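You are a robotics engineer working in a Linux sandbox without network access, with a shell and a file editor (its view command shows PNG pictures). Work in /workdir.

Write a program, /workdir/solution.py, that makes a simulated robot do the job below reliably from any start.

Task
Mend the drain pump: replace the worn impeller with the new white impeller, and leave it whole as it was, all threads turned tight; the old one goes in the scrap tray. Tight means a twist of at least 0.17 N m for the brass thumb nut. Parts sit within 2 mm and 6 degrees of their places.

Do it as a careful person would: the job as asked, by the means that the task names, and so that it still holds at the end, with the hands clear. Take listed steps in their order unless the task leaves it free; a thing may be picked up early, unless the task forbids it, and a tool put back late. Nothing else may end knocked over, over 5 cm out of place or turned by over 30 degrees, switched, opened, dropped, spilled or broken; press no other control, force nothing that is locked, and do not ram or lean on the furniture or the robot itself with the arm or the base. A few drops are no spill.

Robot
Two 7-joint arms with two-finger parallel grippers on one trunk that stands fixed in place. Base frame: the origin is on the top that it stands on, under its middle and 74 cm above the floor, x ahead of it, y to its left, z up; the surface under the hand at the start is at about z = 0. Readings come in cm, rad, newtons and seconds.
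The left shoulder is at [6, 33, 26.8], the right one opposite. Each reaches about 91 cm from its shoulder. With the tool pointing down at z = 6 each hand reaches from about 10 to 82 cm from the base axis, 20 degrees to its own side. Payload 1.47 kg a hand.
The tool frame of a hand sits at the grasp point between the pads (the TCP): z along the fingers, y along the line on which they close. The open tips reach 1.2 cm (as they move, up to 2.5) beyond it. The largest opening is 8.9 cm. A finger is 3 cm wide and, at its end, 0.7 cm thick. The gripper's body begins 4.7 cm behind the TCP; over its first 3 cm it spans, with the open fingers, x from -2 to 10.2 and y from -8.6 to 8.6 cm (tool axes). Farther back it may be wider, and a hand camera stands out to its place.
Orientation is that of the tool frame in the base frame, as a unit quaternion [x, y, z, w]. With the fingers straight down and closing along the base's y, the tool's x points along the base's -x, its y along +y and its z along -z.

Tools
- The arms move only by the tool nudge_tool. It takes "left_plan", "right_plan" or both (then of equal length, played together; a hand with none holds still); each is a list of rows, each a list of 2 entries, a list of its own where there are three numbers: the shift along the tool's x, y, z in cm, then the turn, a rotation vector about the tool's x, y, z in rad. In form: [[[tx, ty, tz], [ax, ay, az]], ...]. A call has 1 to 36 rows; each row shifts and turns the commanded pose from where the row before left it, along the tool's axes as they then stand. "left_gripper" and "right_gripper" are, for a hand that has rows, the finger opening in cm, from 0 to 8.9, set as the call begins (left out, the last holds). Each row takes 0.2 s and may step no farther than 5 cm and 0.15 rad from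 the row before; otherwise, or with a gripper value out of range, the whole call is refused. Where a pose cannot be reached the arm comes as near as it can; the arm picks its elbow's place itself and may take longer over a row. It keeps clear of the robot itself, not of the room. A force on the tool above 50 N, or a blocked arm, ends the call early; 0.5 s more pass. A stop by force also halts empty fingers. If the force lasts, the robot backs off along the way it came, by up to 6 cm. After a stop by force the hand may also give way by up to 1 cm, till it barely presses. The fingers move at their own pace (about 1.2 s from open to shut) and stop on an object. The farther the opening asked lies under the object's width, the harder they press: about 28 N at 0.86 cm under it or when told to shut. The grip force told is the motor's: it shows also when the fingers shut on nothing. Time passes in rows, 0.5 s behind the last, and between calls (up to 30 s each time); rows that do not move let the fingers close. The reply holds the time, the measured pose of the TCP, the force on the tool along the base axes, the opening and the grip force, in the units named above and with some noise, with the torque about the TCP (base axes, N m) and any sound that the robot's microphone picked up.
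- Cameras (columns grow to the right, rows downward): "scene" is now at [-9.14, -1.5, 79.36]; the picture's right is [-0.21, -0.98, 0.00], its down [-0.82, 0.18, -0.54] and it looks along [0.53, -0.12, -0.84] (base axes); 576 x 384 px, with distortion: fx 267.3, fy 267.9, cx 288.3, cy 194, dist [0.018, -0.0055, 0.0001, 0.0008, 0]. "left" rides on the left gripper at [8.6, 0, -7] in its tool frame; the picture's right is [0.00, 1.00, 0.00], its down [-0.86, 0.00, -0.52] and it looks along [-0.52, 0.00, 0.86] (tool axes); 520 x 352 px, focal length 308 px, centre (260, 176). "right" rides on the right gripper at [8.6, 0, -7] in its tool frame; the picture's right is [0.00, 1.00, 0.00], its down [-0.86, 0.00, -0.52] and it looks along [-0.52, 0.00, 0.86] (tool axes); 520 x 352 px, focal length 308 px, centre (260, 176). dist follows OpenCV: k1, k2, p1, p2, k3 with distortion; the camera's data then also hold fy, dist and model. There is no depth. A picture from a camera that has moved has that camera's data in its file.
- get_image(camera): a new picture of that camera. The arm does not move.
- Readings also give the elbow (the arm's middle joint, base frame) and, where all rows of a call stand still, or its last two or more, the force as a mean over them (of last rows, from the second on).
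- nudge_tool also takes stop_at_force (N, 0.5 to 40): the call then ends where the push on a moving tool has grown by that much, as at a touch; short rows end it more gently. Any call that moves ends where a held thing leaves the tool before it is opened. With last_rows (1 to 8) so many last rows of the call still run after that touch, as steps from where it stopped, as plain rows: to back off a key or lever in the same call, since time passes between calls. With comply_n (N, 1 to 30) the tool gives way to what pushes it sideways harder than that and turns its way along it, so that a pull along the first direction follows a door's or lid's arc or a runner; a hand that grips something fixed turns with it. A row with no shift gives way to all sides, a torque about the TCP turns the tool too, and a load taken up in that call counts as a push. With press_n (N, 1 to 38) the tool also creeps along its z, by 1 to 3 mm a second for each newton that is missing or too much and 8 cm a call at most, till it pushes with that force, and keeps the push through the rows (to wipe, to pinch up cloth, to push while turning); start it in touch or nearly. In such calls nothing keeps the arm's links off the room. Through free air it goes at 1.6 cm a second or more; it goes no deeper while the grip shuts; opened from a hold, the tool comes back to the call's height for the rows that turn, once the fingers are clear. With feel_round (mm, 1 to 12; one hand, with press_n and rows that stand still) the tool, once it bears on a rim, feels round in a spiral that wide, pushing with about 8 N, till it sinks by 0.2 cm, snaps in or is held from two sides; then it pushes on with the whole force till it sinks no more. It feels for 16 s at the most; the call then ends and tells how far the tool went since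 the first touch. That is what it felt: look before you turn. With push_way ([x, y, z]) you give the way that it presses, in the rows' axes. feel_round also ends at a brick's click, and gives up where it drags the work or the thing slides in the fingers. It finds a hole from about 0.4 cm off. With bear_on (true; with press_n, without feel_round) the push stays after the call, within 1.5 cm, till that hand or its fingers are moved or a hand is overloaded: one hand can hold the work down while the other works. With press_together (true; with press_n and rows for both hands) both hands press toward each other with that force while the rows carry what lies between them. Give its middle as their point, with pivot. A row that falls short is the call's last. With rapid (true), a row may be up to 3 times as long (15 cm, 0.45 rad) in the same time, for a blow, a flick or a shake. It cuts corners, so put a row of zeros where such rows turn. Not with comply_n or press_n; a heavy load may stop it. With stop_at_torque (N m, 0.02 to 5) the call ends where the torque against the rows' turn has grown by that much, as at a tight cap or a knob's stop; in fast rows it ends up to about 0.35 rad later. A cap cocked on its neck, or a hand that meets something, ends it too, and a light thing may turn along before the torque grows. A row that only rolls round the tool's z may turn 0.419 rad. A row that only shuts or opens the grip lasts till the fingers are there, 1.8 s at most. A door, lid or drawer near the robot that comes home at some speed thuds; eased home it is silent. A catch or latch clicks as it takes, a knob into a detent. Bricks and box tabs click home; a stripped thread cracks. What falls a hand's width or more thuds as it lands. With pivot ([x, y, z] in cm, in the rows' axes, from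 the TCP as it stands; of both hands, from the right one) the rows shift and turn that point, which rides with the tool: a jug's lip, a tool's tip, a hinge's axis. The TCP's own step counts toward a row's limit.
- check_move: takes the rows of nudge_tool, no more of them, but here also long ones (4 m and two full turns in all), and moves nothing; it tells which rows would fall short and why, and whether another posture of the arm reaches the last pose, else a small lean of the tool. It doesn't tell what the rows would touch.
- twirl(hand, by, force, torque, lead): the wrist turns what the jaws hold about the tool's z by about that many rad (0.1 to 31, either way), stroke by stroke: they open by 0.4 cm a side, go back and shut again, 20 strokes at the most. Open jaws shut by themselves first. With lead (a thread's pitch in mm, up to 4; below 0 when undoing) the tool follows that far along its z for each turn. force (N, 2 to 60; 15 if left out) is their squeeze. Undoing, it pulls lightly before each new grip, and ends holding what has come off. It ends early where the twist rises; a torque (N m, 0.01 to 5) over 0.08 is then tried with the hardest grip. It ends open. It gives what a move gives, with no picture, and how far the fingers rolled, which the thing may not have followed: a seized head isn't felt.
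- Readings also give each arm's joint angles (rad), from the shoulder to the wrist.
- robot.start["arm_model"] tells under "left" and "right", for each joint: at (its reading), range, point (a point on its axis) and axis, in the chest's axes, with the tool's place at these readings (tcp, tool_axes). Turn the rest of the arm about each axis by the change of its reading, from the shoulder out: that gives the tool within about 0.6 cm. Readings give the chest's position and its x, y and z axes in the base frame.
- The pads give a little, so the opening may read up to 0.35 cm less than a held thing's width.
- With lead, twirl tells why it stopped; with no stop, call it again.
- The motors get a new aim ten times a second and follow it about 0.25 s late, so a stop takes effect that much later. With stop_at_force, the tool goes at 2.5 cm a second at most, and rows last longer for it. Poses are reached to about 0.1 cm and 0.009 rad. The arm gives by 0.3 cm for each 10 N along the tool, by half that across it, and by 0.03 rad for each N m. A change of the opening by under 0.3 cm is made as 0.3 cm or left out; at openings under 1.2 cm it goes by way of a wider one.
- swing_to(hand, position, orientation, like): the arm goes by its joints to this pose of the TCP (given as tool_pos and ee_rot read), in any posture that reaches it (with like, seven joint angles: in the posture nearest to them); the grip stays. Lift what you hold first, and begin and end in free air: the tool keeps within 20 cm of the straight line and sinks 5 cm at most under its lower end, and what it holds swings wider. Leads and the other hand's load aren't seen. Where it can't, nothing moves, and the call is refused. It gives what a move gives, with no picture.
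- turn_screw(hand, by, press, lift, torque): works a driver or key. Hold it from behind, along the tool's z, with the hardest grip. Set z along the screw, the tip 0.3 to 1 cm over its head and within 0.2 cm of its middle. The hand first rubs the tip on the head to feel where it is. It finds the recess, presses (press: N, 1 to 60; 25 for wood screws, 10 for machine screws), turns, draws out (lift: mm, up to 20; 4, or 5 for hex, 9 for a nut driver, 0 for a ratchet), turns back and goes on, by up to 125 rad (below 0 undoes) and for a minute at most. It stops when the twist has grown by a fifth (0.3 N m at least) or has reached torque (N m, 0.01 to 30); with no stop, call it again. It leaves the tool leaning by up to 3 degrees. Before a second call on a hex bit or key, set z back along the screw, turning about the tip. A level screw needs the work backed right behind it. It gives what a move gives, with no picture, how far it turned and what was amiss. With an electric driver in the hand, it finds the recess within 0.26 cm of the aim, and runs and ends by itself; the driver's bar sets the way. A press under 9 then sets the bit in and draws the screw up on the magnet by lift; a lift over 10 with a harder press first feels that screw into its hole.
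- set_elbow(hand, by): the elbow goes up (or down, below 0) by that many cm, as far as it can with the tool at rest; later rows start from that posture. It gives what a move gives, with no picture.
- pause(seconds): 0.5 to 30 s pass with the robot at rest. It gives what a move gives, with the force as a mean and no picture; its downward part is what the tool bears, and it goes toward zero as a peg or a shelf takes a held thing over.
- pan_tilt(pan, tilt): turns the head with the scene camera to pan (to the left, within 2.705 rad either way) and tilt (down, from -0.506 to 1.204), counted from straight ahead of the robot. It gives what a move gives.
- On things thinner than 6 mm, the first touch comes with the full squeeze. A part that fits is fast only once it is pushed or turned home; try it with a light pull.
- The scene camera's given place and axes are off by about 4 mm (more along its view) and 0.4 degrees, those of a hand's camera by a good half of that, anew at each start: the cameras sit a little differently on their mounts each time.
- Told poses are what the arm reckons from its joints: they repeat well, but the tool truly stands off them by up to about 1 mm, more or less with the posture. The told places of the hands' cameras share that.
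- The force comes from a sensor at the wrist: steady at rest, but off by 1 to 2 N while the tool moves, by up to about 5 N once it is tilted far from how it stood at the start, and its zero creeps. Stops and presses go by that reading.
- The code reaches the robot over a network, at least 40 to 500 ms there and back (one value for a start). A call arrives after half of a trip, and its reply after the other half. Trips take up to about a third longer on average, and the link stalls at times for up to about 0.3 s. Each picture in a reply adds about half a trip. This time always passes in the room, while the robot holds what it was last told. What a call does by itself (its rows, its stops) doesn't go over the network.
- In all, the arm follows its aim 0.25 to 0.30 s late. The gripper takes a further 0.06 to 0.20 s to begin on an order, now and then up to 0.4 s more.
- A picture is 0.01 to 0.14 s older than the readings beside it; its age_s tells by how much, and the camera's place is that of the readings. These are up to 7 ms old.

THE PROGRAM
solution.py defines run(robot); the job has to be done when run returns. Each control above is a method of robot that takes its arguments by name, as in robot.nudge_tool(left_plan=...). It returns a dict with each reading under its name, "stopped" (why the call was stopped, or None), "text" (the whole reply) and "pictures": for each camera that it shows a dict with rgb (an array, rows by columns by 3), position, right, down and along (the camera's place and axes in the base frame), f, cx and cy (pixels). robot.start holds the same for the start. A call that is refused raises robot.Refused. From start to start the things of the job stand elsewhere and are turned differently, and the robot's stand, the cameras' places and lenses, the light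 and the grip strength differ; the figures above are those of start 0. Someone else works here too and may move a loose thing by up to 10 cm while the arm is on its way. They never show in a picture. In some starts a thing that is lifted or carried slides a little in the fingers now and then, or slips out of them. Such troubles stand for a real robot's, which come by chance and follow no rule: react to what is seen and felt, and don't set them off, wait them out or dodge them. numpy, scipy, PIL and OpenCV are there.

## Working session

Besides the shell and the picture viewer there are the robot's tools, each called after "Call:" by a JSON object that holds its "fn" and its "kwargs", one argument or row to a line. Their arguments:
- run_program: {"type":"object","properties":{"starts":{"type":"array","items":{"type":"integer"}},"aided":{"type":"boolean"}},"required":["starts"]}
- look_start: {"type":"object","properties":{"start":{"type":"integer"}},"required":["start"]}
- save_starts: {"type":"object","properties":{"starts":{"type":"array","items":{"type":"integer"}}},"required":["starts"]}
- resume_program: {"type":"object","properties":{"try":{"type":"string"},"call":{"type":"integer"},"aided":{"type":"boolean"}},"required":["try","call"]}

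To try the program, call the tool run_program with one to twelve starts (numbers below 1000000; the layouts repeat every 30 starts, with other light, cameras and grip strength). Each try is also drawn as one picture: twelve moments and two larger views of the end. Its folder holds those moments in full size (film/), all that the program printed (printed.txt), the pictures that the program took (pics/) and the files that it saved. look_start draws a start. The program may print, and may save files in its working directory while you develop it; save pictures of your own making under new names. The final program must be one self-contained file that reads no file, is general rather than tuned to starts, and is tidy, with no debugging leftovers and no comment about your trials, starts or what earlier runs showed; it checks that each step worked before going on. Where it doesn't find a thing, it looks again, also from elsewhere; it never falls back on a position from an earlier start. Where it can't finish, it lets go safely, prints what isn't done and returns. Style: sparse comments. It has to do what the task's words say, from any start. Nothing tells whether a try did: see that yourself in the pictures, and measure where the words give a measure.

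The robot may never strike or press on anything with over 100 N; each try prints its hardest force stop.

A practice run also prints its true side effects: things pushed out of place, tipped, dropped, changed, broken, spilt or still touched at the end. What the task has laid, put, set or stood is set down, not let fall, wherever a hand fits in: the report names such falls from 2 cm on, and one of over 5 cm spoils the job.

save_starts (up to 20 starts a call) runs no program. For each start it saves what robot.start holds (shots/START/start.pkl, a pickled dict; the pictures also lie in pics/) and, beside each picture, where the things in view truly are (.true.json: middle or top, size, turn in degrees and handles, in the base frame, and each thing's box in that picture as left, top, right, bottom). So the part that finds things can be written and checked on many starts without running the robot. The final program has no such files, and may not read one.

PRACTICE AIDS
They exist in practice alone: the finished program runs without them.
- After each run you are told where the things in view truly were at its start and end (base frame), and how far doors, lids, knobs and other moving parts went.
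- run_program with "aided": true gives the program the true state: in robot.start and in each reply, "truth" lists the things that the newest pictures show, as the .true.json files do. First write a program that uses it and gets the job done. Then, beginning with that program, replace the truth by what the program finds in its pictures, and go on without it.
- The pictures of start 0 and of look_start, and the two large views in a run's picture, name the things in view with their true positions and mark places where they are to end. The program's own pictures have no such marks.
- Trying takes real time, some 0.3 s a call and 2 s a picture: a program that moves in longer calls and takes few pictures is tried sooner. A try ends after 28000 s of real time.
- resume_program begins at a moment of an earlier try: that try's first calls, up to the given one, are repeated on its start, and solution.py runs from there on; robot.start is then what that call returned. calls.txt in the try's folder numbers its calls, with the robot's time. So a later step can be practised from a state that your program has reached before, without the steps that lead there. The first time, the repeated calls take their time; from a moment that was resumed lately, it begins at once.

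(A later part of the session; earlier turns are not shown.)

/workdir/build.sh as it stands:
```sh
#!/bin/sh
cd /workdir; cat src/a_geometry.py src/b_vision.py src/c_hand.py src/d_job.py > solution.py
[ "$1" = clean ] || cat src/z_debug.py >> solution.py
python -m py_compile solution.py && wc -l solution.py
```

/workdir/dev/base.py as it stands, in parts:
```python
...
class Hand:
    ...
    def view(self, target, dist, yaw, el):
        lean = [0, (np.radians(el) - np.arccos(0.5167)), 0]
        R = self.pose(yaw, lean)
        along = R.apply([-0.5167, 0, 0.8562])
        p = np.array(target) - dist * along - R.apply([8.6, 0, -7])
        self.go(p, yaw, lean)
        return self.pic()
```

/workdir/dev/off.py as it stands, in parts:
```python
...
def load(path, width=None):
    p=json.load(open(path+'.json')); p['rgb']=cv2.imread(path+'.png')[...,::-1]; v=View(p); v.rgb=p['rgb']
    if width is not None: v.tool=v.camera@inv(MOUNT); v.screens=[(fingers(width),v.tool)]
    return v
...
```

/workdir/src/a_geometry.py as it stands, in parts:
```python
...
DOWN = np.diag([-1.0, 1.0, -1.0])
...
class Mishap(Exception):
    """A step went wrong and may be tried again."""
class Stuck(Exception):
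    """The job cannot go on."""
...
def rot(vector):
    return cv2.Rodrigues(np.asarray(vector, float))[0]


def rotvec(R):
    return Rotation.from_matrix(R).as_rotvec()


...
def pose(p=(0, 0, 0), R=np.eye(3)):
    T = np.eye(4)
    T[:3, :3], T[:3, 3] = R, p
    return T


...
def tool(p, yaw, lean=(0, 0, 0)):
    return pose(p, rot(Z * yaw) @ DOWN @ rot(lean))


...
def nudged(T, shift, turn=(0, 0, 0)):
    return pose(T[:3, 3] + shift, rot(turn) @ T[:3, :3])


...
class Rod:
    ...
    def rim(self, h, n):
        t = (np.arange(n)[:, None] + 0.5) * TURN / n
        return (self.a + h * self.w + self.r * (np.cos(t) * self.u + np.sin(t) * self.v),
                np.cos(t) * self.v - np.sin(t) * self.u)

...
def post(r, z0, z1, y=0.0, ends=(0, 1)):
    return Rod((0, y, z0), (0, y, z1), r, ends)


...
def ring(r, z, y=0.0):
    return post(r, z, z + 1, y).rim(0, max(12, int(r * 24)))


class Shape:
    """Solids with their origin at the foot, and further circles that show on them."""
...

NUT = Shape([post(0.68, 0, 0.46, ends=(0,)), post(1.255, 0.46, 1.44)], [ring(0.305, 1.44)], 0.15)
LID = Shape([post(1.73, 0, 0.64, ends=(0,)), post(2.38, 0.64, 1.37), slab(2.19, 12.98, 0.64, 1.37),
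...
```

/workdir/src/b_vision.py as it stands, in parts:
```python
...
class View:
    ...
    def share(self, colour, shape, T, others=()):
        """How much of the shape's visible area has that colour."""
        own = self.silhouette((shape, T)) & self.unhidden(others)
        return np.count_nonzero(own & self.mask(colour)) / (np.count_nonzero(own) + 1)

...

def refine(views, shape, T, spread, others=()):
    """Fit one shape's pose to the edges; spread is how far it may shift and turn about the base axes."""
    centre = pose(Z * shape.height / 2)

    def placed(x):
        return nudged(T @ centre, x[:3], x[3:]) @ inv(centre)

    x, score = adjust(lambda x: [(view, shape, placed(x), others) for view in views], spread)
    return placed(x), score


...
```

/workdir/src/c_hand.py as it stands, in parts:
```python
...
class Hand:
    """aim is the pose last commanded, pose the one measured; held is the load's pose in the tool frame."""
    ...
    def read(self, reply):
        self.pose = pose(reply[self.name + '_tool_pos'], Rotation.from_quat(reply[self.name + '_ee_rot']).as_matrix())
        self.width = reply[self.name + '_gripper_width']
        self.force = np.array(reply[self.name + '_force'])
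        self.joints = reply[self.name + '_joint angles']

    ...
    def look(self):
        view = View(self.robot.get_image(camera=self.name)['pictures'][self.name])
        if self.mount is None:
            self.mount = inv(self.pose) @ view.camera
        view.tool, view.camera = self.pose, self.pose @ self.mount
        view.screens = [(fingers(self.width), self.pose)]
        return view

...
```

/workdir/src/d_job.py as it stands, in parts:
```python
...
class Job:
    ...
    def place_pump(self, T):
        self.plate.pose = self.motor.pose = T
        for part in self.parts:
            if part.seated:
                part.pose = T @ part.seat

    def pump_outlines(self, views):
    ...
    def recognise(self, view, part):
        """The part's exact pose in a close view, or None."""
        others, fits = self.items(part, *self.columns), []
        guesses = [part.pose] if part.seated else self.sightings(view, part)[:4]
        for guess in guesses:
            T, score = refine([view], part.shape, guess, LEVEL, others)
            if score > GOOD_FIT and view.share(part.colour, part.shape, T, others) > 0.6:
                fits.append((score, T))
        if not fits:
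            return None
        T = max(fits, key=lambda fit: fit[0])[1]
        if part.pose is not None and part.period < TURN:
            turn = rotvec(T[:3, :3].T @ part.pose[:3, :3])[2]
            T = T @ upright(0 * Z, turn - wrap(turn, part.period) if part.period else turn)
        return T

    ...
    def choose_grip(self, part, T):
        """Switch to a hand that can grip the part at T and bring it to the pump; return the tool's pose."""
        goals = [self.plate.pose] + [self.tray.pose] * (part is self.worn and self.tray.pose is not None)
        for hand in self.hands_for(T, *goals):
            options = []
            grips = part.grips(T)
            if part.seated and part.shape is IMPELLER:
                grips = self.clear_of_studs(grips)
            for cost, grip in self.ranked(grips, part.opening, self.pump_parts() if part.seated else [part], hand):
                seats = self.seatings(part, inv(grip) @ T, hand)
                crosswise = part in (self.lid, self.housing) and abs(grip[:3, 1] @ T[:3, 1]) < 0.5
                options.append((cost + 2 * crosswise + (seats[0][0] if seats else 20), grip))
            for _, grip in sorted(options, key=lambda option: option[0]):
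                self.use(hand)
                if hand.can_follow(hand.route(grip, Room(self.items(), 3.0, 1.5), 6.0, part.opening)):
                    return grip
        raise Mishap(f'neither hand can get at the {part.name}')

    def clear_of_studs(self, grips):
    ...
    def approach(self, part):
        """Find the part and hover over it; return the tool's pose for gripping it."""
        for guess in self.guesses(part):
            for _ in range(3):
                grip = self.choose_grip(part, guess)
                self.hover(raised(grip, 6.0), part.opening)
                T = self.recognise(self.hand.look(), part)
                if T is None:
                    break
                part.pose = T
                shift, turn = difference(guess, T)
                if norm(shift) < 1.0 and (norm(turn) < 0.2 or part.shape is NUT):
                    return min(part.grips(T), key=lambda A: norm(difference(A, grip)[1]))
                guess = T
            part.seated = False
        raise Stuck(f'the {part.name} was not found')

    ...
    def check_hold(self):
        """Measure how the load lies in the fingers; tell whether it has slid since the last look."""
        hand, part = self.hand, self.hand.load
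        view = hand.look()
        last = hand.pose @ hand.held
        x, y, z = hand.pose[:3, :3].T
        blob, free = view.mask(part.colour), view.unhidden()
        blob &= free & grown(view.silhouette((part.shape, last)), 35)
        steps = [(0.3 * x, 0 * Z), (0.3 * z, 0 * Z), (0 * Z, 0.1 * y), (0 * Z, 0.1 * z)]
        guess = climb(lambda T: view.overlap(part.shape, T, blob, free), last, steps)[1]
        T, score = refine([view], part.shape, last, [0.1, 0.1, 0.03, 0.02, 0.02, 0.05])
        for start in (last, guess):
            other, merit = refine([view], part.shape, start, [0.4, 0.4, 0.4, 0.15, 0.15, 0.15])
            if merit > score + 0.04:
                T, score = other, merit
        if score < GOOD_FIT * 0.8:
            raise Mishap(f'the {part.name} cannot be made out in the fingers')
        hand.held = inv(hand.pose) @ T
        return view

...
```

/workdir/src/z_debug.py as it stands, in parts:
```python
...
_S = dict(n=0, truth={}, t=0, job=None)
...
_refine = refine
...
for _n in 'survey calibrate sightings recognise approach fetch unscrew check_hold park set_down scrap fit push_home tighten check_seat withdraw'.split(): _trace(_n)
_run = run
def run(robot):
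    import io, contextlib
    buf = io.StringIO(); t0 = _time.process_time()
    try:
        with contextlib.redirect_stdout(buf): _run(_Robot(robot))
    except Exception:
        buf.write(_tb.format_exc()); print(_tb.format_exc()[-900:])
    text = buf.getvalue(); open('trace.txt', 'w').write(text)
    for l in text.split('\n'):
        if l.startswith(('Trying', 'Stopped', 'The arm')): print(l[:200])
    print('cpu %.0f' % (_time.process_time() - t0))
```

View /workdir/v/a.png

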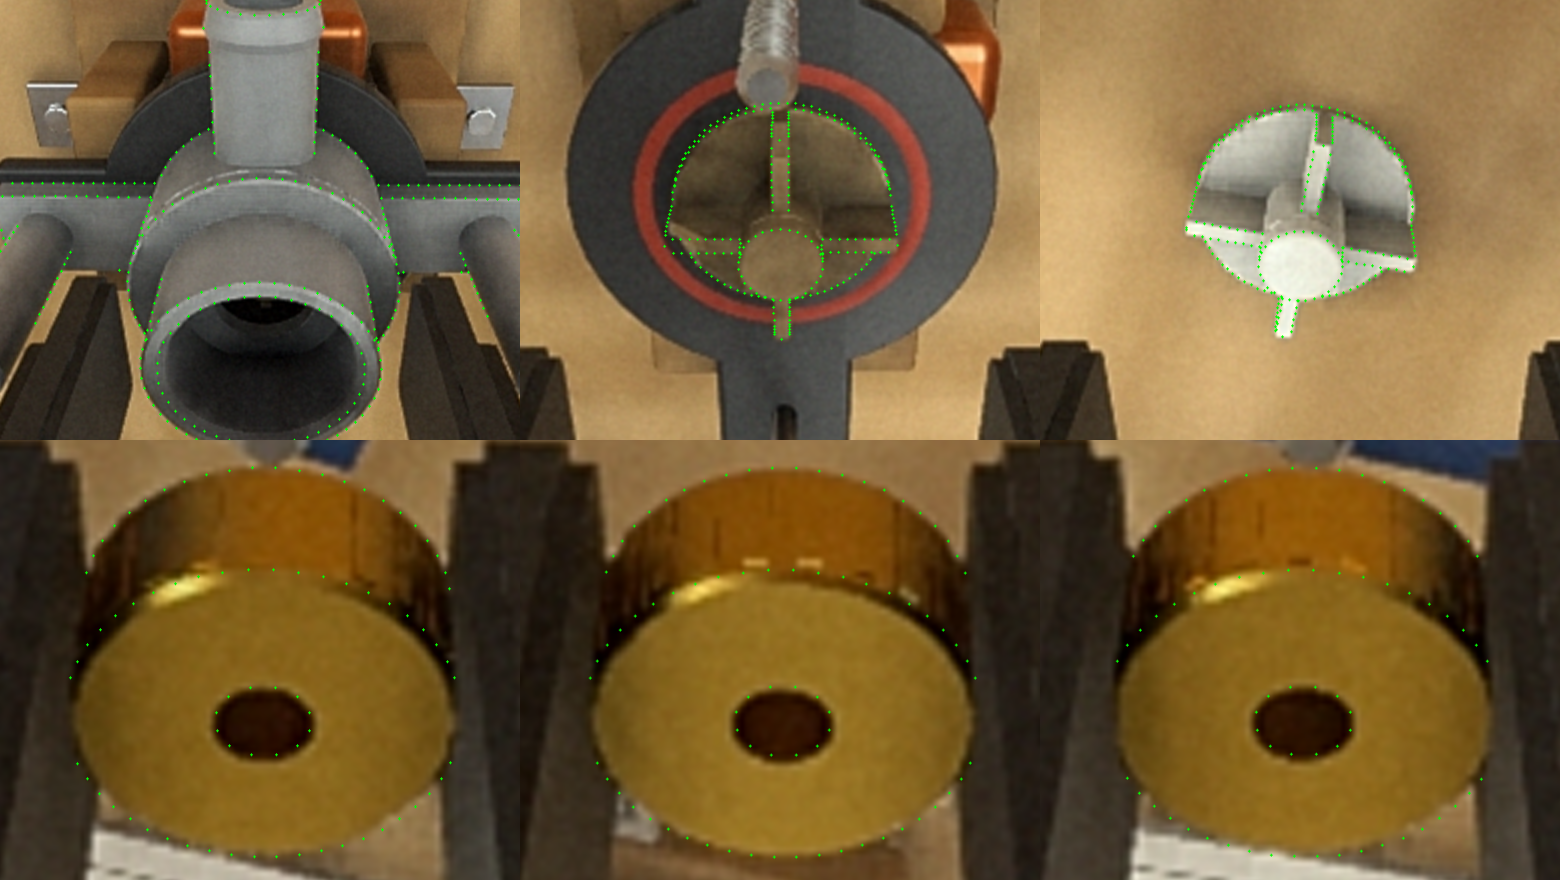

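```bash
cd /workdir; cat > dev/t8.py <<'E'
exec(open('dev/off.py').read())
C=pose((0.275,-0.11,-0.071),rot((0.003,0.003,-0.001)))
def L(n,w):
    v=load(f'runs/021_start1/pics/{n}_right',w); v.camera=v.camera@C; return v
V=[(L(n,w),z) for n,w,z in (('040',2.48,2.8),('042',2.48,2.8),('044',2.48,2.8),('067',2.4,2.83),('069',2.4,2.83),('071',2.4,2.83),('049',3.7,8.86),('028',3.7,2.75),('024',3.7,8.76))]
for rt,zt,rs,z0,zs in ((1.255,1.44,1.255,.46,1.44),(1.21,1.5,1.25,.46,1.44),(1.19,1.5,1.25,.46,1.44),(1.19,1.5,1.25,.5,1.44),(1.21,1.5,1.25,.55,1.44),(1.19,1.5,1.25,.55,1.44),(1.17,1.5,1.25,.5,1.44)):
    N=Shape([post(0.68, 0, z0, ends=(0,)), post(rs, z0, zs,ends=(0,))], [ring(0.3, zt),post(rt,zt,zt+1).rim(0,52)], 0.15); o=[]
    for v,z in V:
        T0=v.tool@inv(tool(Z*z,0)); T,s=refine([v],N,T0,[.4,.4,.4,.1,.1,.01]); h=inv(v.tool)@T
        o.append([s,h[0,3],h[1,3],h[2,3]-z,*rotvec(DOWN@h[:3,:3])[:2]])
    o=np.array(o); print((rt,zt,rs,z0),'mean',np.round(o[:6].mean(0),3),'sd',np.round(o[:6].std(0),3),'far',np.round(o[6:].mean(0),3))
E
python dev/t8.py
```

```text
(1.255, 1.44, 1.255, 0.46) mean [ 0.629 -0.033  0.002  0.081  0.011  0.001] sd [0.039 0.049 0.034 0.075 0.031 0.007] far [ 0.708 -0.029  0.     0.097 -0.001  0.027]
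(1.21, 1.5, 1.25, 0.46) mean [ 0.777 -0.037 -0.014  0.117 -0.002  0.018] sd [0.036 0.015 0.009 0.03  0.006 0.005] far [0.743 0.002 0.001 0.064 0.009 0.027]
(1.19, 1.5, 1.25, 0.46) mean [ 0.806 -0.018 -0.015  0.071 -0.004  0.   ] sd [0.024 0.024 0.007 0.014 0.005 0.004] far [ 0.756  0.017 -0.001 -0.008  0.005  0.007]
(1.19, 1.5, 1.25, 0.5) mean [ 0.79   0.061 -0.011  0.014 -0.003  0.011] sd [0.031 0.018 0.01  0.018 0.006 0.004] far [ 0.753  0.066  0.001 -0.053  0.006  0.015]
(1.21, 1.5, 1.25, 0.55) mean [ 0.639  0.019 -0.008  0.073  0.005  0.018] sd [0.031 0.073 0.018 0.074 0.017 0.021] far [ 0.722  0.059  0.007 -0.029  0.015 -0.001]
(1.19, 1.5, 1.25, 0.55) mean [ 0.71   0.096 -0.009 -0.013 -0.002  0.016] sd [0.036 0.032 0.01  0.044 0.005 0.007] far [ 0.733  0.095  0.005 -0.099  0.011  0.008]
(1.17, 1.5, 1.25, 0.5) mean [ 0.804  0.092 -0.01  -0.042 -0.004 -0.005] sd [0.023 0.032 0.008 0.012 0.005 0.004] far [ 0.758  0.095 -0.003 -0.143  0.002 -0.004]
```

```bash
cd /workdir; python - <<'E'
def sub(f,*pairs):
    s=open(f).read()
    for a,b in pairs:
        assert a in s,(f,a)
        s=s.replace(a,b)
    open(f,'w').write(s)
sub('src/a_geometry.py',
 ("NUT = Shape([post(0.68, 0, 0.46, ends=(0,)), post(1.255, 0.46, 1.44)], [ring(0.305, 1.44)], 0.15)","NUT = Shape([post(0.68, 0, 0.47, ends=(0,)), post(1.25, 0.47, 1.44, ends=(0,))],\n            [ring(0.3, 1.5), ring(1.185, 1.5)], 0.15)"),
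 ("max(12, int(r * 24))","max(12, int(r * 32))"))
sub('src/b_vision.py',
 ('''def refine(views, shape, T, spread, others=()):
    """Fit one shape's pose to the edges; spread is how far it may shift and turn about the base axes."""''','''def refine(views, shape, T, spread, others=(), axes=np.eye(3)):
    """Fit one shape's pose to the edges; spread is how far it may shift along and turn about the axes."""'''),
 ("nudged(T @ centre, x[:3], x[3:])","nudged(T @ centre, axes @ x[:3], axes @ x[3:])"))
sub('src/d_job.py',
 ("view.share(part.colour, part.shape, T, others) > 0.6","view.share(part.colour, part.shape, T) > 0.5"),
 ('''        x, y, z = hand.pose[:3, :3].T
''','''        axes = hand.pose[:3, :3]
        x, y, z = axes.T
        spin = 0.2 if part.period else 0.001
'''),
 ("(0 * Z, 0.1 * z)]","(0 * Z, spin / 2 * z)]"),
 ("refine([view], part.shape, last, [0.1, 0.1, 0.03, 0.02, 0.02, 0.05])","refine([view], part.shape, last, [0.05, 0.03, 0.01, 0.003, 0.005, spin / 10], axes=axes)"),
 ("refine([view], part.shape, start, [0.4, 0.4, 0.4, 0.15, 0.15, 0.15])","refine([view], part.shape, start, [0.4, 0.04, 0.4, 0.01, 0.2, spin], axes=axes)"),
 ("Measure how the load lies in the fingers; tell whether it has slid since the last look.","Measure how the load lies in the fingers, in case it has slid; return the view."),
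 ('''        raise Mishap(f'neither hand can get at the {part.name}')
''','''        return None
'''),
 ('''                grip = self.choose_grip(part, guess)
''','''                grip = self.choose_grip(part, guess)
                if grip is None:
                    break
'''),
 ('''            part.seated = False
        raise Stuck(f'the {part.name} was not found')''','''            if part.seated:
                raise Mishap(f'the {part.name} cannot be made out on its seat')
        raise Stuck(f'the {part.name} was not found within reach')'''))
sub('src/z_debug.py',
 ("def refine(views, shape, T, spread, others=()):\n    A, s = _refine(views, shape, T, spread, others)","def refine(views, shape, T, spread, others=(), **k):\n    A, s = _refine(views, shape, T, spread, others, **k)"),
 ("_run = run\n",'''_look = Hand.look; _V = []
def _l(self):
    v = _look(self); j = _S['job']
    _V.append(dict(n=_S['n'], hand=self.name, tool=v.tool, camera=v.camera, width=self.width, load=self.load and self.load.name, held=self.held, things={t.name: t.pose for t in j.things}, truth=_S['truth']))
    return v
Hand.look = _l
_run = run
'''),
 ("open('trace.txt', 'w').write(text)","open('trace.txt', 'w').write(text); _pickle.dump(_V, open('views.pkl', 'wb'))"))
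E
cat > dev/ed.py <<'E'
def sub(f,*pairs):
    s=open(f).read()
    for a,b in pairs:
        assert s.count(a)==1,(f,s.count(a),a)
        s=s.replace(a,b)
    open(f,'w').write(s)
def swap(f,start,end,new):
    s=open(f).read(); a=s.index(start); b=s.index(end,a+1) if end else len(s)
    open(f,'w').write(s[:a]+new+s[b:])
E
./build.sh
```

```text
1204 solution.py
```

Call:
{"fn": "run_program", "kwargs": {
  "starts": [0,1,2,3,4,5,7,9,15,18,22,27],
  "aided": true
}}

```text
start 0: the program ran to its end; ended at 644 s after 128 calls; force stops 0; side effects: dp worn was dropped, not set down; picture: runs/022_start0/film.png
truly, at the start (base frame, cm): white impeller middle [52.2, 5.6, 1.2], turned 81.0 degrees; pump housing middle [35.3, -10.0, 9.4], turned -90.0 degrees; inlet lid middle [36.8, -10.0, 13.6], turned -90.0 degrees; brass thumb nut middle [36.8, -4.6, 13.5], turned -90.0 degrees; brass thumb nut middle [36.8, -15.4, 13.5], turned -90.0 degrees; scrap tray middle [32.1, -39.8, 1.4], turned -91.0 degrees; leaflet middle [61.3, -22.8, 13.3], turned -95.0 degrees
truly, at the end (base frame, cm): white impeller middle [52.2, 5.6, 1.2], turned 81.0 degrees; pump housing middle [34.0, 14.6, 2.6], turned 0.0 degrees; inlet lid middle [22.0, 0.0, 2.2], turned -90.0 degrees; brass thumb nut middle [31.9, 4.0, 0.8], turned 106.0 degrees; brass thumb nut middle [42.0, 5.9, 0.8], turned 151.0 degrees; worn impeller middle [32.6, -39.7, 1.6], turned -135.0 degrees; scrap tray inside top [32.1, -39.8, 0.3], turned -91.0 degrees
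Trying again: the worn impeller cannot be made out in the fingers.
Trying again: the worn impeller cannot be made out in the fingers.
Trying again: the worn impeller cannot be made out in the fingers.
Trying again: the worn impeller cannot be made out in the fingers.
Trying again: the worn impeller cannot be made out in the fingers.
Trying again: the worn impeller cannot be made out in the fingers.
Stopped: the worn impeller kept failing. Not done: put the worn impeller in the scrap tray; fit the white impeller; fit the housing; fit the lid; fit the first thumb nut; fit the second thumb nut.
The arm could not withdraw: the worn impeller cannot be made out in the fingers.
cpu 8

start 1: the program ran to its end; ended at 1152 s after 249 calls; force stops 0; side effects: none; picture: runs/022_start1/film.png
truly, at the start (base frame, cm): white impeller middle [23.6, 12.8, 1.2], turned 99.0 degrees; pump housing middle [35.3, -5.0, 9.4], turned -90.0 degrees; inlet lid middle [36.8, -5.0, 13.6], turned -90.0 degrees; brass thumb nut middle [36.8, 0.4, 13.5], turned -90.0 degrees; brass thumb nut middle [36.8, -10.4, 13.5], turned -90.0 degrees; scrap tray inside top [35.7, -38.3, 0.3], turned -57.0 degrees; scrap tray middle [35.7, -38.3, 1.4], turned -57.0 degrees; leaflet middle [66.6, 6.5, 13.3], turned -89.0 degrees
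truly, at the end (base frame, cm): pump housing middle [35.4, -4.9, 9.4], turned -90.0 degrees; inlet lid middle [36.8, -4.9, 13.6], turned -90.0 degrees; brass thumb nut middle [36.8, 0.4, 13.6], turned 91.0 degrees; brass thumb nut middle [36.8, -10.4, 13.6], turned -45.0 degrees; worn impeller middle [36.8, -38.8, 1.6], turned -146.0 degrees; scrap tray inside top [35.7, -38.3, 0.3], turned -57.0 degrees
cpu 10

start 2: the program ran to its end; ended at 96 s after 38 calls; force stops 0; side effects: none; picture: runs/022_start2/film.png
truly, at the start (base frame, cm): white impeller middle [22.6, 33.6, 1.2], turned 84.0 degrees; pump housing middle [30.3, -10.0, 9.4], turned -90.0 degrees; inlet lid middle [31.8, -10.0, 13.6], turned -90.0 degrees; brass thumb nut middle [31.8, -4.6, 13.5], turned -90.0 degrees; brass thumb nut middle [31.8, -15.4, 13.5], turned -90.0 degrees; scrap tray inside top [26.3, -41.7, 0.3], turned -70.0 degrees; leaflet middle [53.0, -0.5, 13.3], turned -86.0 degrees; scrap tray middle [26.3, -41.7, 1.4], turned -70.0 degrees
truly, at the end (base frame, cm): white impeller middle [22.6, 33.6, 1.2], turned 84.0 degrees; pump housing middle [30.3, -10.0, 9.4], turned -90.0 degrees; inlet lid middle [31.8, -10.0, 13.6], turned -90.0 degrees; brass thumb nut middle [31.8, -4.6, 13.5], turned -90.0 degrees; brass thumb nut middle [31.8, -15.4, 13.5], turned -90.0 degrees; scrap tray inside top [26.3, -41.7, 0.3], turned -70.0 degrees; leaflet middle [53.0, -0.5, 13.3], turned -86.0 degrees
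Stopped: the right arm did not get to its goal. Not done: find the pump and the white impeller; take off the first thumb nut; take off the second thumb nut; take off the lid; take off the housing; put
The arm could not withdraw: the right arm did not get to its goal.
cpu 3

start 3: the program ran to its end; ended at 81 s after 46 calls; force stops 0; side effects: none; picture: runs/022_start3/film.png
truly, at the start (base frame, cm): white impeller middle [31.9, 24.1, 1.2], turned 70.0 degrees; pump housing middle [35.3, 5.0, 9.4], turned -90.0 degrees; inlet lid middle [36.8, 5.0, 13.6], turned -90.0 degrees; brass thumb nut middle [36.8, 10.4, 13.5], turned -90.0 degrees; brass thumb nut middle [36.8, -0.4, 13.5], turned -90.0 degrees; scrap tray inside top [26.2, -21.4, 0.3], turned -120.0 degrees; leaflet middle [60.3, 14.8, 13.3], turned -107.0 degrees; scrap tray middle [26.2, -21.4, 1.4], turned -120.0 degrees
truly, at the end (base frame, cm): white impeller middle [31.9, 24.1, 1.2], turned 70.0 degrees; pump housing middle [35.3, 5.0, 9.4], turned -90.0 degrees; inlet lid middle [36.8, 5.0, 13.6], turned -90.0 degrees; brass thumb nut middle [36.8, 10.4, 13.5], turned -90.0 degrees; brass thumb nut middle [36.8, -0.4, 13.5], turned -90.0 degrees; scrap tray inside top [26.2, -21.4, 0.3], turned -120.0 degrees
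Trying again: the first thumb nut cannot be made out on its seat.
Trying again: the first thumb nut cannot be made out on its seat.
Trying again: the first thumb nut cannot be made out on its seat.
Trying again: the first thumb nut cannot be made out on its seat.
Trying again: the first thumb nut cannot be made out on its seat.
Trying again: the first thumb nut cannot be made out on its seat.
Stopped: the first thumb nut kept failing. Not done: take off the first thumb nut; take off the second thumb nut; take off the lid; take off the housing; put the worn impeller in the scrap tray; fit t
cpu 3

start 4: the program ran to its end; ended at 74 s after 26 calls; force stops 0; side effects: none; picture: runs/022_start4/film.png
truly, at the start (base frame, cm): white impeller middle [30.7, 17.6, 1.2], turned 127.0 degrees; pump housing middle [30.3, 5.0, 9.4], turned -90.0 degrees; inlet lid middle [31.8, 5.0, 13.6], turned -90.0 degrees; brass thumb nut middle [31.8, 10.4, 13.5], turned -90.0 degrees; brass thumb nut middle [31.8, -0.4, 13.5], turned -90.0 degrees; scrap tray inside top [34.1, -25.3, 0.3], turned -112.0 degrees; scrap tray middle [34.1, -25.3, 1.4], turned -112.0 degrees; leaflet middle [63.1, 7.0, 13.3], turned -90.0 degrees
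truly, at the end (base frame, cm): white impeller middle [30.7, 17.6, 1.2], turned 127.0 degrees; pump housing middle [30.3, 5.0, 9.4], turned -90.0 degrees; inlet lid middle [31.8, 5.0, 13.6], turned -90.0 degrees; brass thumb nut middle [31.8, 10.4, 13.5], turned -90.0 degrees; brass thumb nut middle [31.8, -0.4, 13.5], turned -90.0 degrees; scrap tray inside top [34.1, -25.3, 0.3], turned -112.0 degrees
Stopped: the right arm did not get to its goal. Not done: find the pump and the white impeller; take off the first thumb nut; take off the second thumb nut; take off the lid; take off the housing; put
cpu 2

start 5: the program ran to its end; ended at 1164 s after 262 calls; force stops 0; side effects: none; picture: runs/022_start5/film.png
truly, at the start (base frame, cm): white impeller middle [24.7, -4.1, 1.2], turned -154.0 degrees; pump housing middle [35.3, 0.0, 9.4], turned -90.0 degrees; inlet lid middle [36.8, 0.0, 13.6], turned -90.0 degrees; brass thumb nut middle [36.8, 5.4, 13.5], turned -90.0 degrees; brass thumb nut middle [36.8, -5.4, 13.5], turned -90.0 degrees; scrap tray inside top [37.0, -31.3, 0.3], turned -78.0 degrees; leaflet middle [58.8, 1.8, 13.3], turned -105.0 degrees; scrap tray middle [37.0, -31.3, 1.4], turned -78.0 degrees
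truly, at the end (base frame, cm): pump housing middle [35.4, -0.1, 9.4], turned -90.0 degrees; inlet lid middle [36.8, 0.0, 13.6], turned -90.0 degrees; brass thumb nut middle [36.8, 5.4, 13.6], turned -105.0 degrees; brass thumb nut middle [36.8, -5.4, 13.6], turned -51.0 degrees; worn impeller middle [37.3, -31.1, 1.6], turned -122.0 degrees; scrap tray inside top [37.0, -31.3, 0.3], turned -78.0 degrees
cpu 11

start 7: the program ran to its end; ended at 1041 s after 308 calls; force stops 1, the hardest at 50 N; side effects: none; picture: runs/022_start7/film.png
truly, at the start (base frame, cm): white impeller middle [41.1, -4.3, 1.2], turned -165.0 degrees; pump housing middle [30.3, -5.0, 9.4], turned -90.0 degrees; inlet lid middle [31.8, -5.0, 13.6], turned -90.0 degrees; brass thumb nut middle [31.8, 0.4, 13.5], turned -90.0 degrees; brass thumb nut middle [31.8, -10.4, 13.5], turned -90.0 degrees; scrap tray inside top [27.9, -26.9, 0.3], turned -76.0 degrees; scrap tray middle [27.9, -26.9, 1.4], turned -76.0 degrees
truly, at the end (base frame, cm): pump housing middle [30.4, -5.0, 9.4], turned -90.0 degrees; inlet lid middle [31.8, -5.0, 13.6], turned -90.0 degrees; brass thumb nut middle [31.8, 0.4, 13.6], turned 91.0 degrees; brass thumb nut middle [28.4, 3.9, 0.8], turned -90.0 degrees; worn impeller middle [27.9, -27.1, 1.6], turned -122.0 degrees; scrap tray inside top [27.9, -26.9, 0.3], turned -76.0 degrees
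Trying again: the worn impeller has moved.
Trying again: the worn impeller has moved.
Trying again: the worn impeller has moved.
Trying again: the worn impeller has moved.
Trying again: the second thumb nut has moved.
Trying again: the right arm did not get to its goal.
Trying again: the right arm did not get to its goal.
Trying again: the right arm did not get to its goal.
Trying again: the right arm did not get to its goal.
Trying again: the right arm did not get to its goal.
Stopped: the second thumb nut kept failing. Not done: fit the second thumb nut.
cpu 12

start 9: the program ran to its end; ended at 331 s after 72 calls; force stops 0; side effects: none; picture: runs/022_start9/film.png
truly, at the start (base frame, cm): white impeller middle [30.9, 15.8, 1.2], turned -106.0 degrees; pump housing middle [35.3, 0.0, 9.4], turned -90.0 degrees; inlet lid middle [36.8, 0.0, 13.6], turned -90.0 degrees; brass thumb nut middle [36.8, 5.4, 13.5], turned -90.0 degrees; brass thumb nut middle [36.8, -5.4, 13.5], turned -90.0 degrees; scrap tray inside top [30.0, -33.1, 0.3], turned -100.0 degrees; leaflet middle [56.4, 1.3, 13.3], turned -76.0 degrees
truly, at the end (base frame, cm): white impeller middle [30.9, 15.8, 1.2], turned -106.0 degrees; pump housing middle [35.3, 0.0, 9.4], turned -90.0 degrees; inlet lid middle [36.8, 0.0, 13.6], turned -90.0 degrees; brass thumb nut middle [20.0, 6.0, 0.8], turned 159.0 degrees; brass thumb nut middle [36.8, -5.4, 13.5], turned -90.0 degrees; scrap tray inside top [30.0, -33.1, 0.3], turned -100.0 degrees
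Trying again: the second thumb nut cannot be made out on its seat.
Trying again: the second thumb nut cannot be made out on its seat.
Trying again: the second thumb nut cannot be made out on its seat.
Trying again: the second thumb nut cannot be made out on its seat.
Trying again: the second thumb nut cannot be made out on its seat.
Trying again: the second thumb nut cannot be made out on its seat.
Stopped: the second thumb nut kept failing. Not done: take off the second thumb nut; take off the lid; take off the housing; put the worn impeller in the scrap tray; fit the white impeller; fit the ho
cpu 4

start 15: the program ran to its end; ended at 118 s after 55 calls; force stops 0; side effects: none; picture: runs/022_start15/film.png
truly, at the start (base frame, cm): white impeller middle [11.9, 14.3, 1.2], turned -126.0 degrees; pump housing middle [20.3, 0.0, 9.4], turned -90.0 degrees; inlet lid middle [21.8, 0.0, 13.6], turned -90.0 degrees; brass thumb nut middle [21.8, 5.4, 13.5], turned -90.0 degrees; brass thumb nut middle [21.8, -5.4, 13.5], turned -90.0 degrees; scrap tray inside top [32.4, -30.9, 0.3], turned -115.0 degrees; leaflet middle [45.7, 0.0, 13.3], turned -88.0 degrees; scrap tray middle [32.4, -30.9, 1.4], turned -115.0 degrees
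truly, at the end (base frame, cm): white impeller middle [11.9, 14.3, 1.2], turned -126.0 degrees; pump housing middle [20.3, 0.0, 9.4], turned -90.0 degrees; inlet lid middle [21.8, 0.0, 13.6], turned -90.0 degrees; brass thumb nut middle [21.8, 5.4, 13.5], turned -90.0 degrees; brass thumb nut middle [21.8, -5.4, 13.5], turned -90.0 degrees; scrap tray inside top [32.4, -30.9, 0.3], turned -115.0 degrees; leaflet middle [45.7, 0.0, 13.3], turned -88.0 degrees; scrap tray middle [32.4, -30.9, 1.4], turned -115.0 degrees
Trying again: the first thumb nut cannot be made out on its seat.
Trying again: the first thumb nut cannot be made out on its seat.
Trying again: the first thumb nut cannot be made out on its seat.
Trying again: the first thumb nut cannot be made out on its seat.
Trying again: the first thumb nut cannot be made out on its seat.
Trying again: the first thumb nut cannot be made out on its seat.
Stopped: the first thumb nut kept failing. Not done: take off the first thumb nut; take off the second thumb nut; take off the lid; take off the housing; put the worn impeller in the scrap tray; fit t
The arm could not withdraw: the right arm did not get to its goal.
cpu 4

start 18: the program ran to its end; ended at 660 s after 156 calls; force stops 0; side effects: none; picture: runs/022_start18/film.png
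truly, at the start (base frame, cm): white impeller middle [21.6, 13.3, 1.2], turned 48.0 degrees; pump housing middle [30.3, 5.0, 9.4], turned -90.0 degrees; inlet lid middle [31.8, 5.0, 13.6], turned -90.0 degrees; brass thumb nut middle [31.8, 10.4, 13.5], turned -90.0 degrees; brass thumb nut middle [31.8, -0.4, 13.5], turned -90.0 degrees; scrap tray inside top [24.0, -23.7, 0.3], turned -80.0 degrees; leaflet middle [53.5, 14.1, 13.3], turned -99.0 degrees
truly, at the end (base frame, cm): white impeller middle [21.6, 13.3, 1.2], turned 48.0 degrees; pump housing middle [50.5, -20.1, 2.6], turned -90.0 degrees; inlet lid middle [38.0, -16.0, 2.2], turned -90.0 degrees; brass thumb nut middle [16.1, -2.1, 0.8], turned -60.0 degrees; brass thumb nut middle [32.1, 21.8, 0.8], turned 120.0 degrees; worn impeller middle [31.8, 5.0, 8.0], turned -90.0 degrees; scrap tray inside top [24.0, -23.7, 0.3], turned -80.0 degrees
Trying again: the worn impeller has moved.
Trying again: the worn impeller has moved.
Trying again: the worn impeller has moved.
Trying again: the worn impeller has moved.
Trying again: the worn impeller has moved.
Trying again: the worn impeller has moved.
Stopped: the worn impeller kept failing. Not done: put the worn impeller in the scrap tray; fit the white impeller; fit the housing; fit the lid; fit the first thumb nut; fit the second thumb nut.
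cpu 8

start 22: the program ran to its end; ended at 660 s after 147 calls; force stops 0; side effects: none; picture: runs/022_start22/film.png
truly, at the start (base frame, cm): white impeller middle [30.3, 0.3, 1.2], turned -138.0 degrees; pump housing middle [35.3, -10.0, 9.4], turned -90.0 degrees; inlet lid middle [36.8, -10.0, 13.6], turned -90.0 degrees; brass thumb nut middle [36.8, -4.6, 13.5], turned -90.0 degrees; brass thumb nut middle [36.8, -15.4, 13.5], turned -90.0 degrees; scrap tray inside top [31.7, -34.3, 0.3], turned -77.0 degrees; leaflet middle [56.1, 2.5, 13.3], turned -76.0 degrees; scrap tray middle [31.7, -34.3, 1.4], turned -77.0 degrees
truly, at the end (base frame, cm): white impeller middle [30.3, 0.3, 1.2], turned -138.0 degrees; pump housing middle [48.5, -34.0, 2.6], turned -90.0 degrees; inlet lid middle [21.9, 8.0, 2.2], turned -90.0 degrees; brass thumb nut middle [22.0, -5.9, 0.8], turned -141.0 degrees; brass thumb nut middle [35.9, 8.0, 0.8], turned 11.0 degrees; worn impeller middle [36.8, -10.0, 8.0], turned -90.0 degrees; scrap tray inside top [31.7, -34.3, 0.3], turned -77.0 degrees
Trying again: the worn impeller has moved.
Trying again: the worn impeller has moved.
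Trying again: the worn impeller has moved.
Trying again: the worn impeller has moved.
Trying again: the worn impeller has moved.
Trying again: the worn impeller has moved.
Stopped: the worn impeller kept failing. Not done: put the worn impeller in the scrap tray; fit the white impeller; fit the housing; fit the lid; fit the first thumb nut; fit the second thumb nut.
cpu 8

start 27: the program ran to its end; ended at 1263 s after 252 calls; force stops 0; side effects: none; picture: runs/022_start27/film.png
truly, at the start (base frame, cm): white impeller middle [26.2, 24.4, 1.2], turned -67.0 degrees; pump housing middle [35.3, 15.0, 9.4], turned -90.0 degrees; inlet lid middle [36.8, 15.0, 13.6], turned -90.0 degrees; brass thumb nut middle [36.8, 20.4, 13.5], turned -90.0 degrees; brass thumb nut middle [36.8, 9.6, 13.5], turned -90.0 degrees; scrap tray inside top [30.2, -19.4, 0.3], turned -80.0 degrees; leaflet middle [56.8, 20.5, 13.3], turned -87.0 degrees
truly, at the end (base frame, cm): white impeller middle [36.8, 15.0, 8.0], turned -90.0 degrees; pump housing middle [35.4, 15.0, 9.4], turned -90.0 degrees; inlet lid middle [36.8, 15.0, 13.6], turned -90.0 degrees; brass thumb nut middle [36.8, 20.4, 13.6], turned -102.0 degrees; brass thumb nut middle [36.8, 9.6, 13.6], turned -92.0 degrees; worn impeller middle [30.4, -19.2, 1.6], turned -125.0 degrees; scrap tray inside top [30.2, -19.4, 0.3], turned -80.0 degrees; laundry soap box middle [17.8, -87.0, 1.6], turned -86.0 degrees; mending kit box middle [27.8, -87.0, 1.2], turned -93.0 degrees
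cpu 11
```

```bash
cd /workdir; t(){ grep -v get_image runs/022_start$1/trace.txt | cut -c1-${3:-210} | sed "s/stopped in row/STOP/; s/{'right_gripper'/{g/; s/{'left_gripper'/{g/" | eval "$2"; echo ------; }; t 2 "tail -14" 420; t 4 "tail -9" 420; t 15 "tail -3" 420;  t 3 "grep -m2 -B4 '!!'"; t 18 "grep -m1 -B8 '!!'"; t 0 "grep -m1 -B14 '!!'"
```

```text
#28 nudge r n14 {g: 7.0} t73 p[31.75, -9.96, 22.95] y-1.37 l[0.0, -0.0] F[-0.2, -0.1, -0.1] w6.99 g0.0 j7 -0.829 
#30 nudge r n14 {g: 7.0} t76 p[31.78, -9.96, 22.96] y3.41 l[0.0, 0.0] F[0.0, -0.4, 0.1] w6.99 g0.1 j7 0.56 
#32 nudge r n14 {g: 7.0} t80 p[31.78, -9.98, 22.97] y1.92 l[0.0, -0.0] F[-0.3, -0.2, 0.0] w6.99 g0.0 j7 1.955 
     adjust 0.72 [0.011, -0.052, 0.007, -0.001, 0.002, -0.018, 0.332, -0.003, -0.001, -0.001]
#34 check_move right right hand would fall short: row 18, 19, 20, 21, 22, 23, 24 (row 18: the arm is stretched; short by 3.1 cm and 0.07 rad; another posture of the arm reaches the last pose)
#35 check_move right right hand would fall short: row 18, 19, 20, 21, 22, 23, 24 (row 18: the arm is stretched; short by 3.1 cm and 0.07 rad; another posture of the arm reaches the last pose)
#36 nudge r n36 {g: 7.0} t89 p[29.05, 17.28, 41.78] y-0.66 l[0.0, 0.0] F[0.0, -0.1, 0.3] w6.99 g0.0 j7 -1.318 
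#37 nudge r n9 {g: 7.0} t90 p[26.44, 22.29, 41.75] y0.01 l[-0.0, 0.0] F[0.1, 0.2, 0.3] w6.99 g0.0 j7 -1.908 right hand out of reach, approached as far as the arm can: row 6 (row 6: the arm is stretched; short by 0.8 cm and 0.087 rad)
!! approach: the right arm did not get to its goal [([22.6, 33.6, 1.2], 84.0, 0, [0.0, 2.3])]
Stopped: the right arm did not get to its goal. Not done: find the pump and the white impeller; take off the first thumb nut; take off the second thumb nut; take off the lid; take off the housing; put the worn impeller in the scrap tray; fit the white impeller; fit the housing; fit the lid; fit the first thumb nut; fit the second thumb nut.
== withdraw 
#38 nudge r n36  t96 p[52.88, -24.51, 40.3] y-0.98 l[-0.01, 0.0] F[0.4, 0.0, 0.3] w6.99 g0.1 j7 -1.99 the right wrist leant on something, up to 37 N | stops so far: 1 | STOP 25 (right hand): the arm was blocked; the commanded pose is now the measured one
!! withdraw: the right arm did not get to its goal 
The arm could not withdraw: the right arm did not get to its goal.
------
#21 nudge r n36  t60 p[34.72, -58.42, 36.71] y3.83 l[0.0, 0.0] F[-0.2, -0.2, 0.2] w7.0 g0.1 j7 -1.023 
#22 nudge r n8  t62 p[22.02, -63.96, 38.04] y4.08 l[-0.0, 0.0] F[0.5, 0.0, 0.1] w7.0 g0.1 j7 -1.405 
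#23 pan_tilt {'pan': 0.0, 'tilt': 1.0}
   sightings white impeller ['[30.2, 17.11, -0.0] yaw 32.8 tilt 0.0', '[30.26, 17.09, 0.0] yaw 64.9 tilt 0.0']
#25 nudge r n36 {g: 7.0} t70 p[52.32, -35.35, 41.98] y-1.06 l[-0.0, -0.0] F[0.0, -0.3, 0.3] w7.0 g0.0 j7 -2.121 the right wrist leant on something, up to 29 N | stops so far: 1 | STOP 26 (right hand): the arm was blocked (hand on something outside); the commanded pose is now the measured one
!! approach: the right arm did not get to its goal [([30.7, 17.6, 1.2], 127.0, 0, [0.0, 2.3])]
Stopped: the right arm did not get to its goal. Not done: find the pump and the white impeller; take off the first thumb nut; take off the second thumb nut; take off the lid; take off the housing; put the worn impeller in the scrap tray; fit the white impeller; fit the housing; fit the lid; fit the first thumb nut; fit the second thumb nut.
== withdraw 
#26 nudge r n19  t74 p[21.96, -63.88, 37.98] y4.08 l[-0.0, -0.0] F[0.2, -0.4, 0.3] w7.0 g0.1 j7 -1.398 the right wrist leant on something, up to 7 N | stops so far: 1
------
#55 nudge r n34  t118 p[42.53, -19.77, 33.25] y3.99 l[-0.0, 0.0] F[-0.5, -0.1, 0.2] w3.67 g0.1 j7 -0.494 the right wrist leant on something, up to 13 N | stops so far: 1 | STOP 15 (right hand): the arm was blocked; the commanded pose is now the measured one
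!! withdraw: the right arm did not get to its goal 
The arm could not withdraw: the right arm did not get to its goal.
------
== approach first thumb nut
#17 nudge l n12 {g: 3.7} t38 p[36.79, 10.29, 21.59] y3.91 l[0.0, -0.0] F[0.0, -0.2, -0.2] w3.66 g0.2 j7 1.524 
     refine 0.62 [36.78, 10.35, 12.81] yaw -0.4 tilt 0.0 moved [-0.04, -0.02, 0.0]
   recognised first thumb nut None [([36.8, 10.4, 13.5], -90.0, 0, [12.8, 14.3]), ([36.8, -0.4, 13.5], -90.0, 0, [12.8, 14.3])]
!! approach: the first thumb nut cannot be made out on its seat [([36.8, 10.4, 13.5], -90.0, 0, [12.8, 14.3]), ([36.8, -0.4, 13.5], -90.0, 0, [12.8, 14.3])]
--
== approach first thumb nut
#22 nudge l n5 {g: 3.7} t44 p[36.83, 10.37, 21.6] y3.92 l[-0.0, 0.0] F[-0.3, 0.0, -0.1] w3.66 g0.1 j7 1.527 
     refine 0.65 [36.78, 10.38, 12.81] yaw -0.4 tilt 0.0 moved [-0.04, 0.01, 0.0]
   recognised first thumb nut None [([36.8, 10.4, 13.5], -90.0, 0, [12.8, 14.3]), ([36.8, -0.4, 13.5], -90.0, 0, [12.8, 14.3])]
!! approach: the first thumb nut cannot be made out on its seat [([36.8, 10.4, 13.5], -90.0, 0, [12.8, 14.3]), ([36.8, -0.4, 13.5], -90.0, 0, [12.8, 14.3])]
------
     adjust 0.75 [-0.005, -0.062, -0.004, -0.004, 0.012, 0.125, -0.109, 0.002, -0.003, -0.002]
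#109 nudge l n23 {g: 5.4} t591 p[31.81, 5.05, 15.35] y1.58 l[0.0, -0.0] F[-0.2, -0.2, -0.3] w5.39 g0.1 j7 -0.731 
     refine 0.67 [31.83, 4.95, 6.79] yaw -0.1 tilt 0.0 moved [0.04, -0.02, -0.0]
   recognised worn impeller [31.83, 4.95, 6.79] yaw -0.1 tilt 0.0 [([31.8, 5.0, 8.0], -90.0, 0, [6.8, 9.1])]
#111 nudge l n2  t593 p[31.8, 4.94, 12.38] y1.57 l[0.0, -0.0] F[-0.2, -0.3, 0.0] w5.39 g0.0 j7 -0.738 
#112 nudge l n8 {'stop_at_force': 6} t595 p[31.83, 4.93, 9.33] y1.57 l[0.0, -0.0] F[0.2, -0.1, -0.7] w5.39 g0.1 j7 -0.738 
     refine 0.64 [31.79, 4.95, 6.78] yaw 0.8 tilt 0.0 moved [-0.05, 0.0, -0.01]
   recognised worn impeller None [([31.8, 5.0, 8.0], -90.0, 0, [6.8, 9.1])]
!! fetch: the worn impeller has moved [([31.8, 5.0, 8.0], -90.0, 0, [6.8, 9.1])]
------
   held [-0.16, -0.01, 2.76] [0.006, -0.003, 1.568] [33.57, -39.08, 10.25] yaw -58.4 tilt 0.2 [([33.7, -39.0, 11.5], -149.0, 0, [10.3, 12.7])]
   sightings scrap tray ['[32.43, -39.78, 0.0] yaw 90.0 tilt 0.0']
#111 nudge r n4  t612 p[32.6, -39.63, 13.08] y3.93 l[0.0, -0.0] F[0.3, 0.4, -0.4] w4.21 g27.4 j7 -1.311 
     refine 0.59 [32.47, -39.73, 10.32] yaw -45.1 tilt 0.1 moved [0.0, 0.0, 0.0]
     refine 0.59 [32.47, -39.72, 10.34] yaw -45.0 tilt 0.1 moved [0.01, 0.01, 0.01]
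     refine 0.60 [32.47, -39.73, 10.34] yaw -45.0 tilt 0.1 moved [0.01, 0.01, 0.01]
   held [-0.16, -0.01, 2.76] [0.006, -0.002, 1.566] [32.47, -39.73, 10.32] yaw -45.1 tilt 0.1 [([32.6, -39.6, 11.6], -135.0, 0, [10.4, 12.7])]
   sightings scrap tray []
#113 nudge r n12 {g: 7.0} t616 p[33.67, -39.07, 30.0] y-1.12 l[-0.0, 0.01] F[0.4, 0.3, -0.3] w6.99 g0.1 j7 -2.358 heard: thud
   sightings scrap tray ['[32.2, -39.77, 0.0] yaw 90.0 tilt 0.0']
#115 nudge r n8  t619 p[32.22, -39.56, 13.05] y-1.57 l[0.0, 0.0] F[0.6, 0.3, -0.3] w6.99 g0.0 j7 -1.993 
     refine 0.07 [32.19, -39.73, 10.29] yaw -0.2 tilt 0.2 moved [-0.0, -0.01, 0.0]
     refine 0.07 [32.2, -39.78, 10.19] yaw -0.7 tilt 1.8 moved [0.0, -0.06, -0.1]
     refine 0.07 [32.2, -39.78, 10.19] yaw -0.7 tilt 1.8 moved [0.0, -0.06, -0.1]
!! check_hold: the worn impeller cannot be made out in the fingers 
------
```

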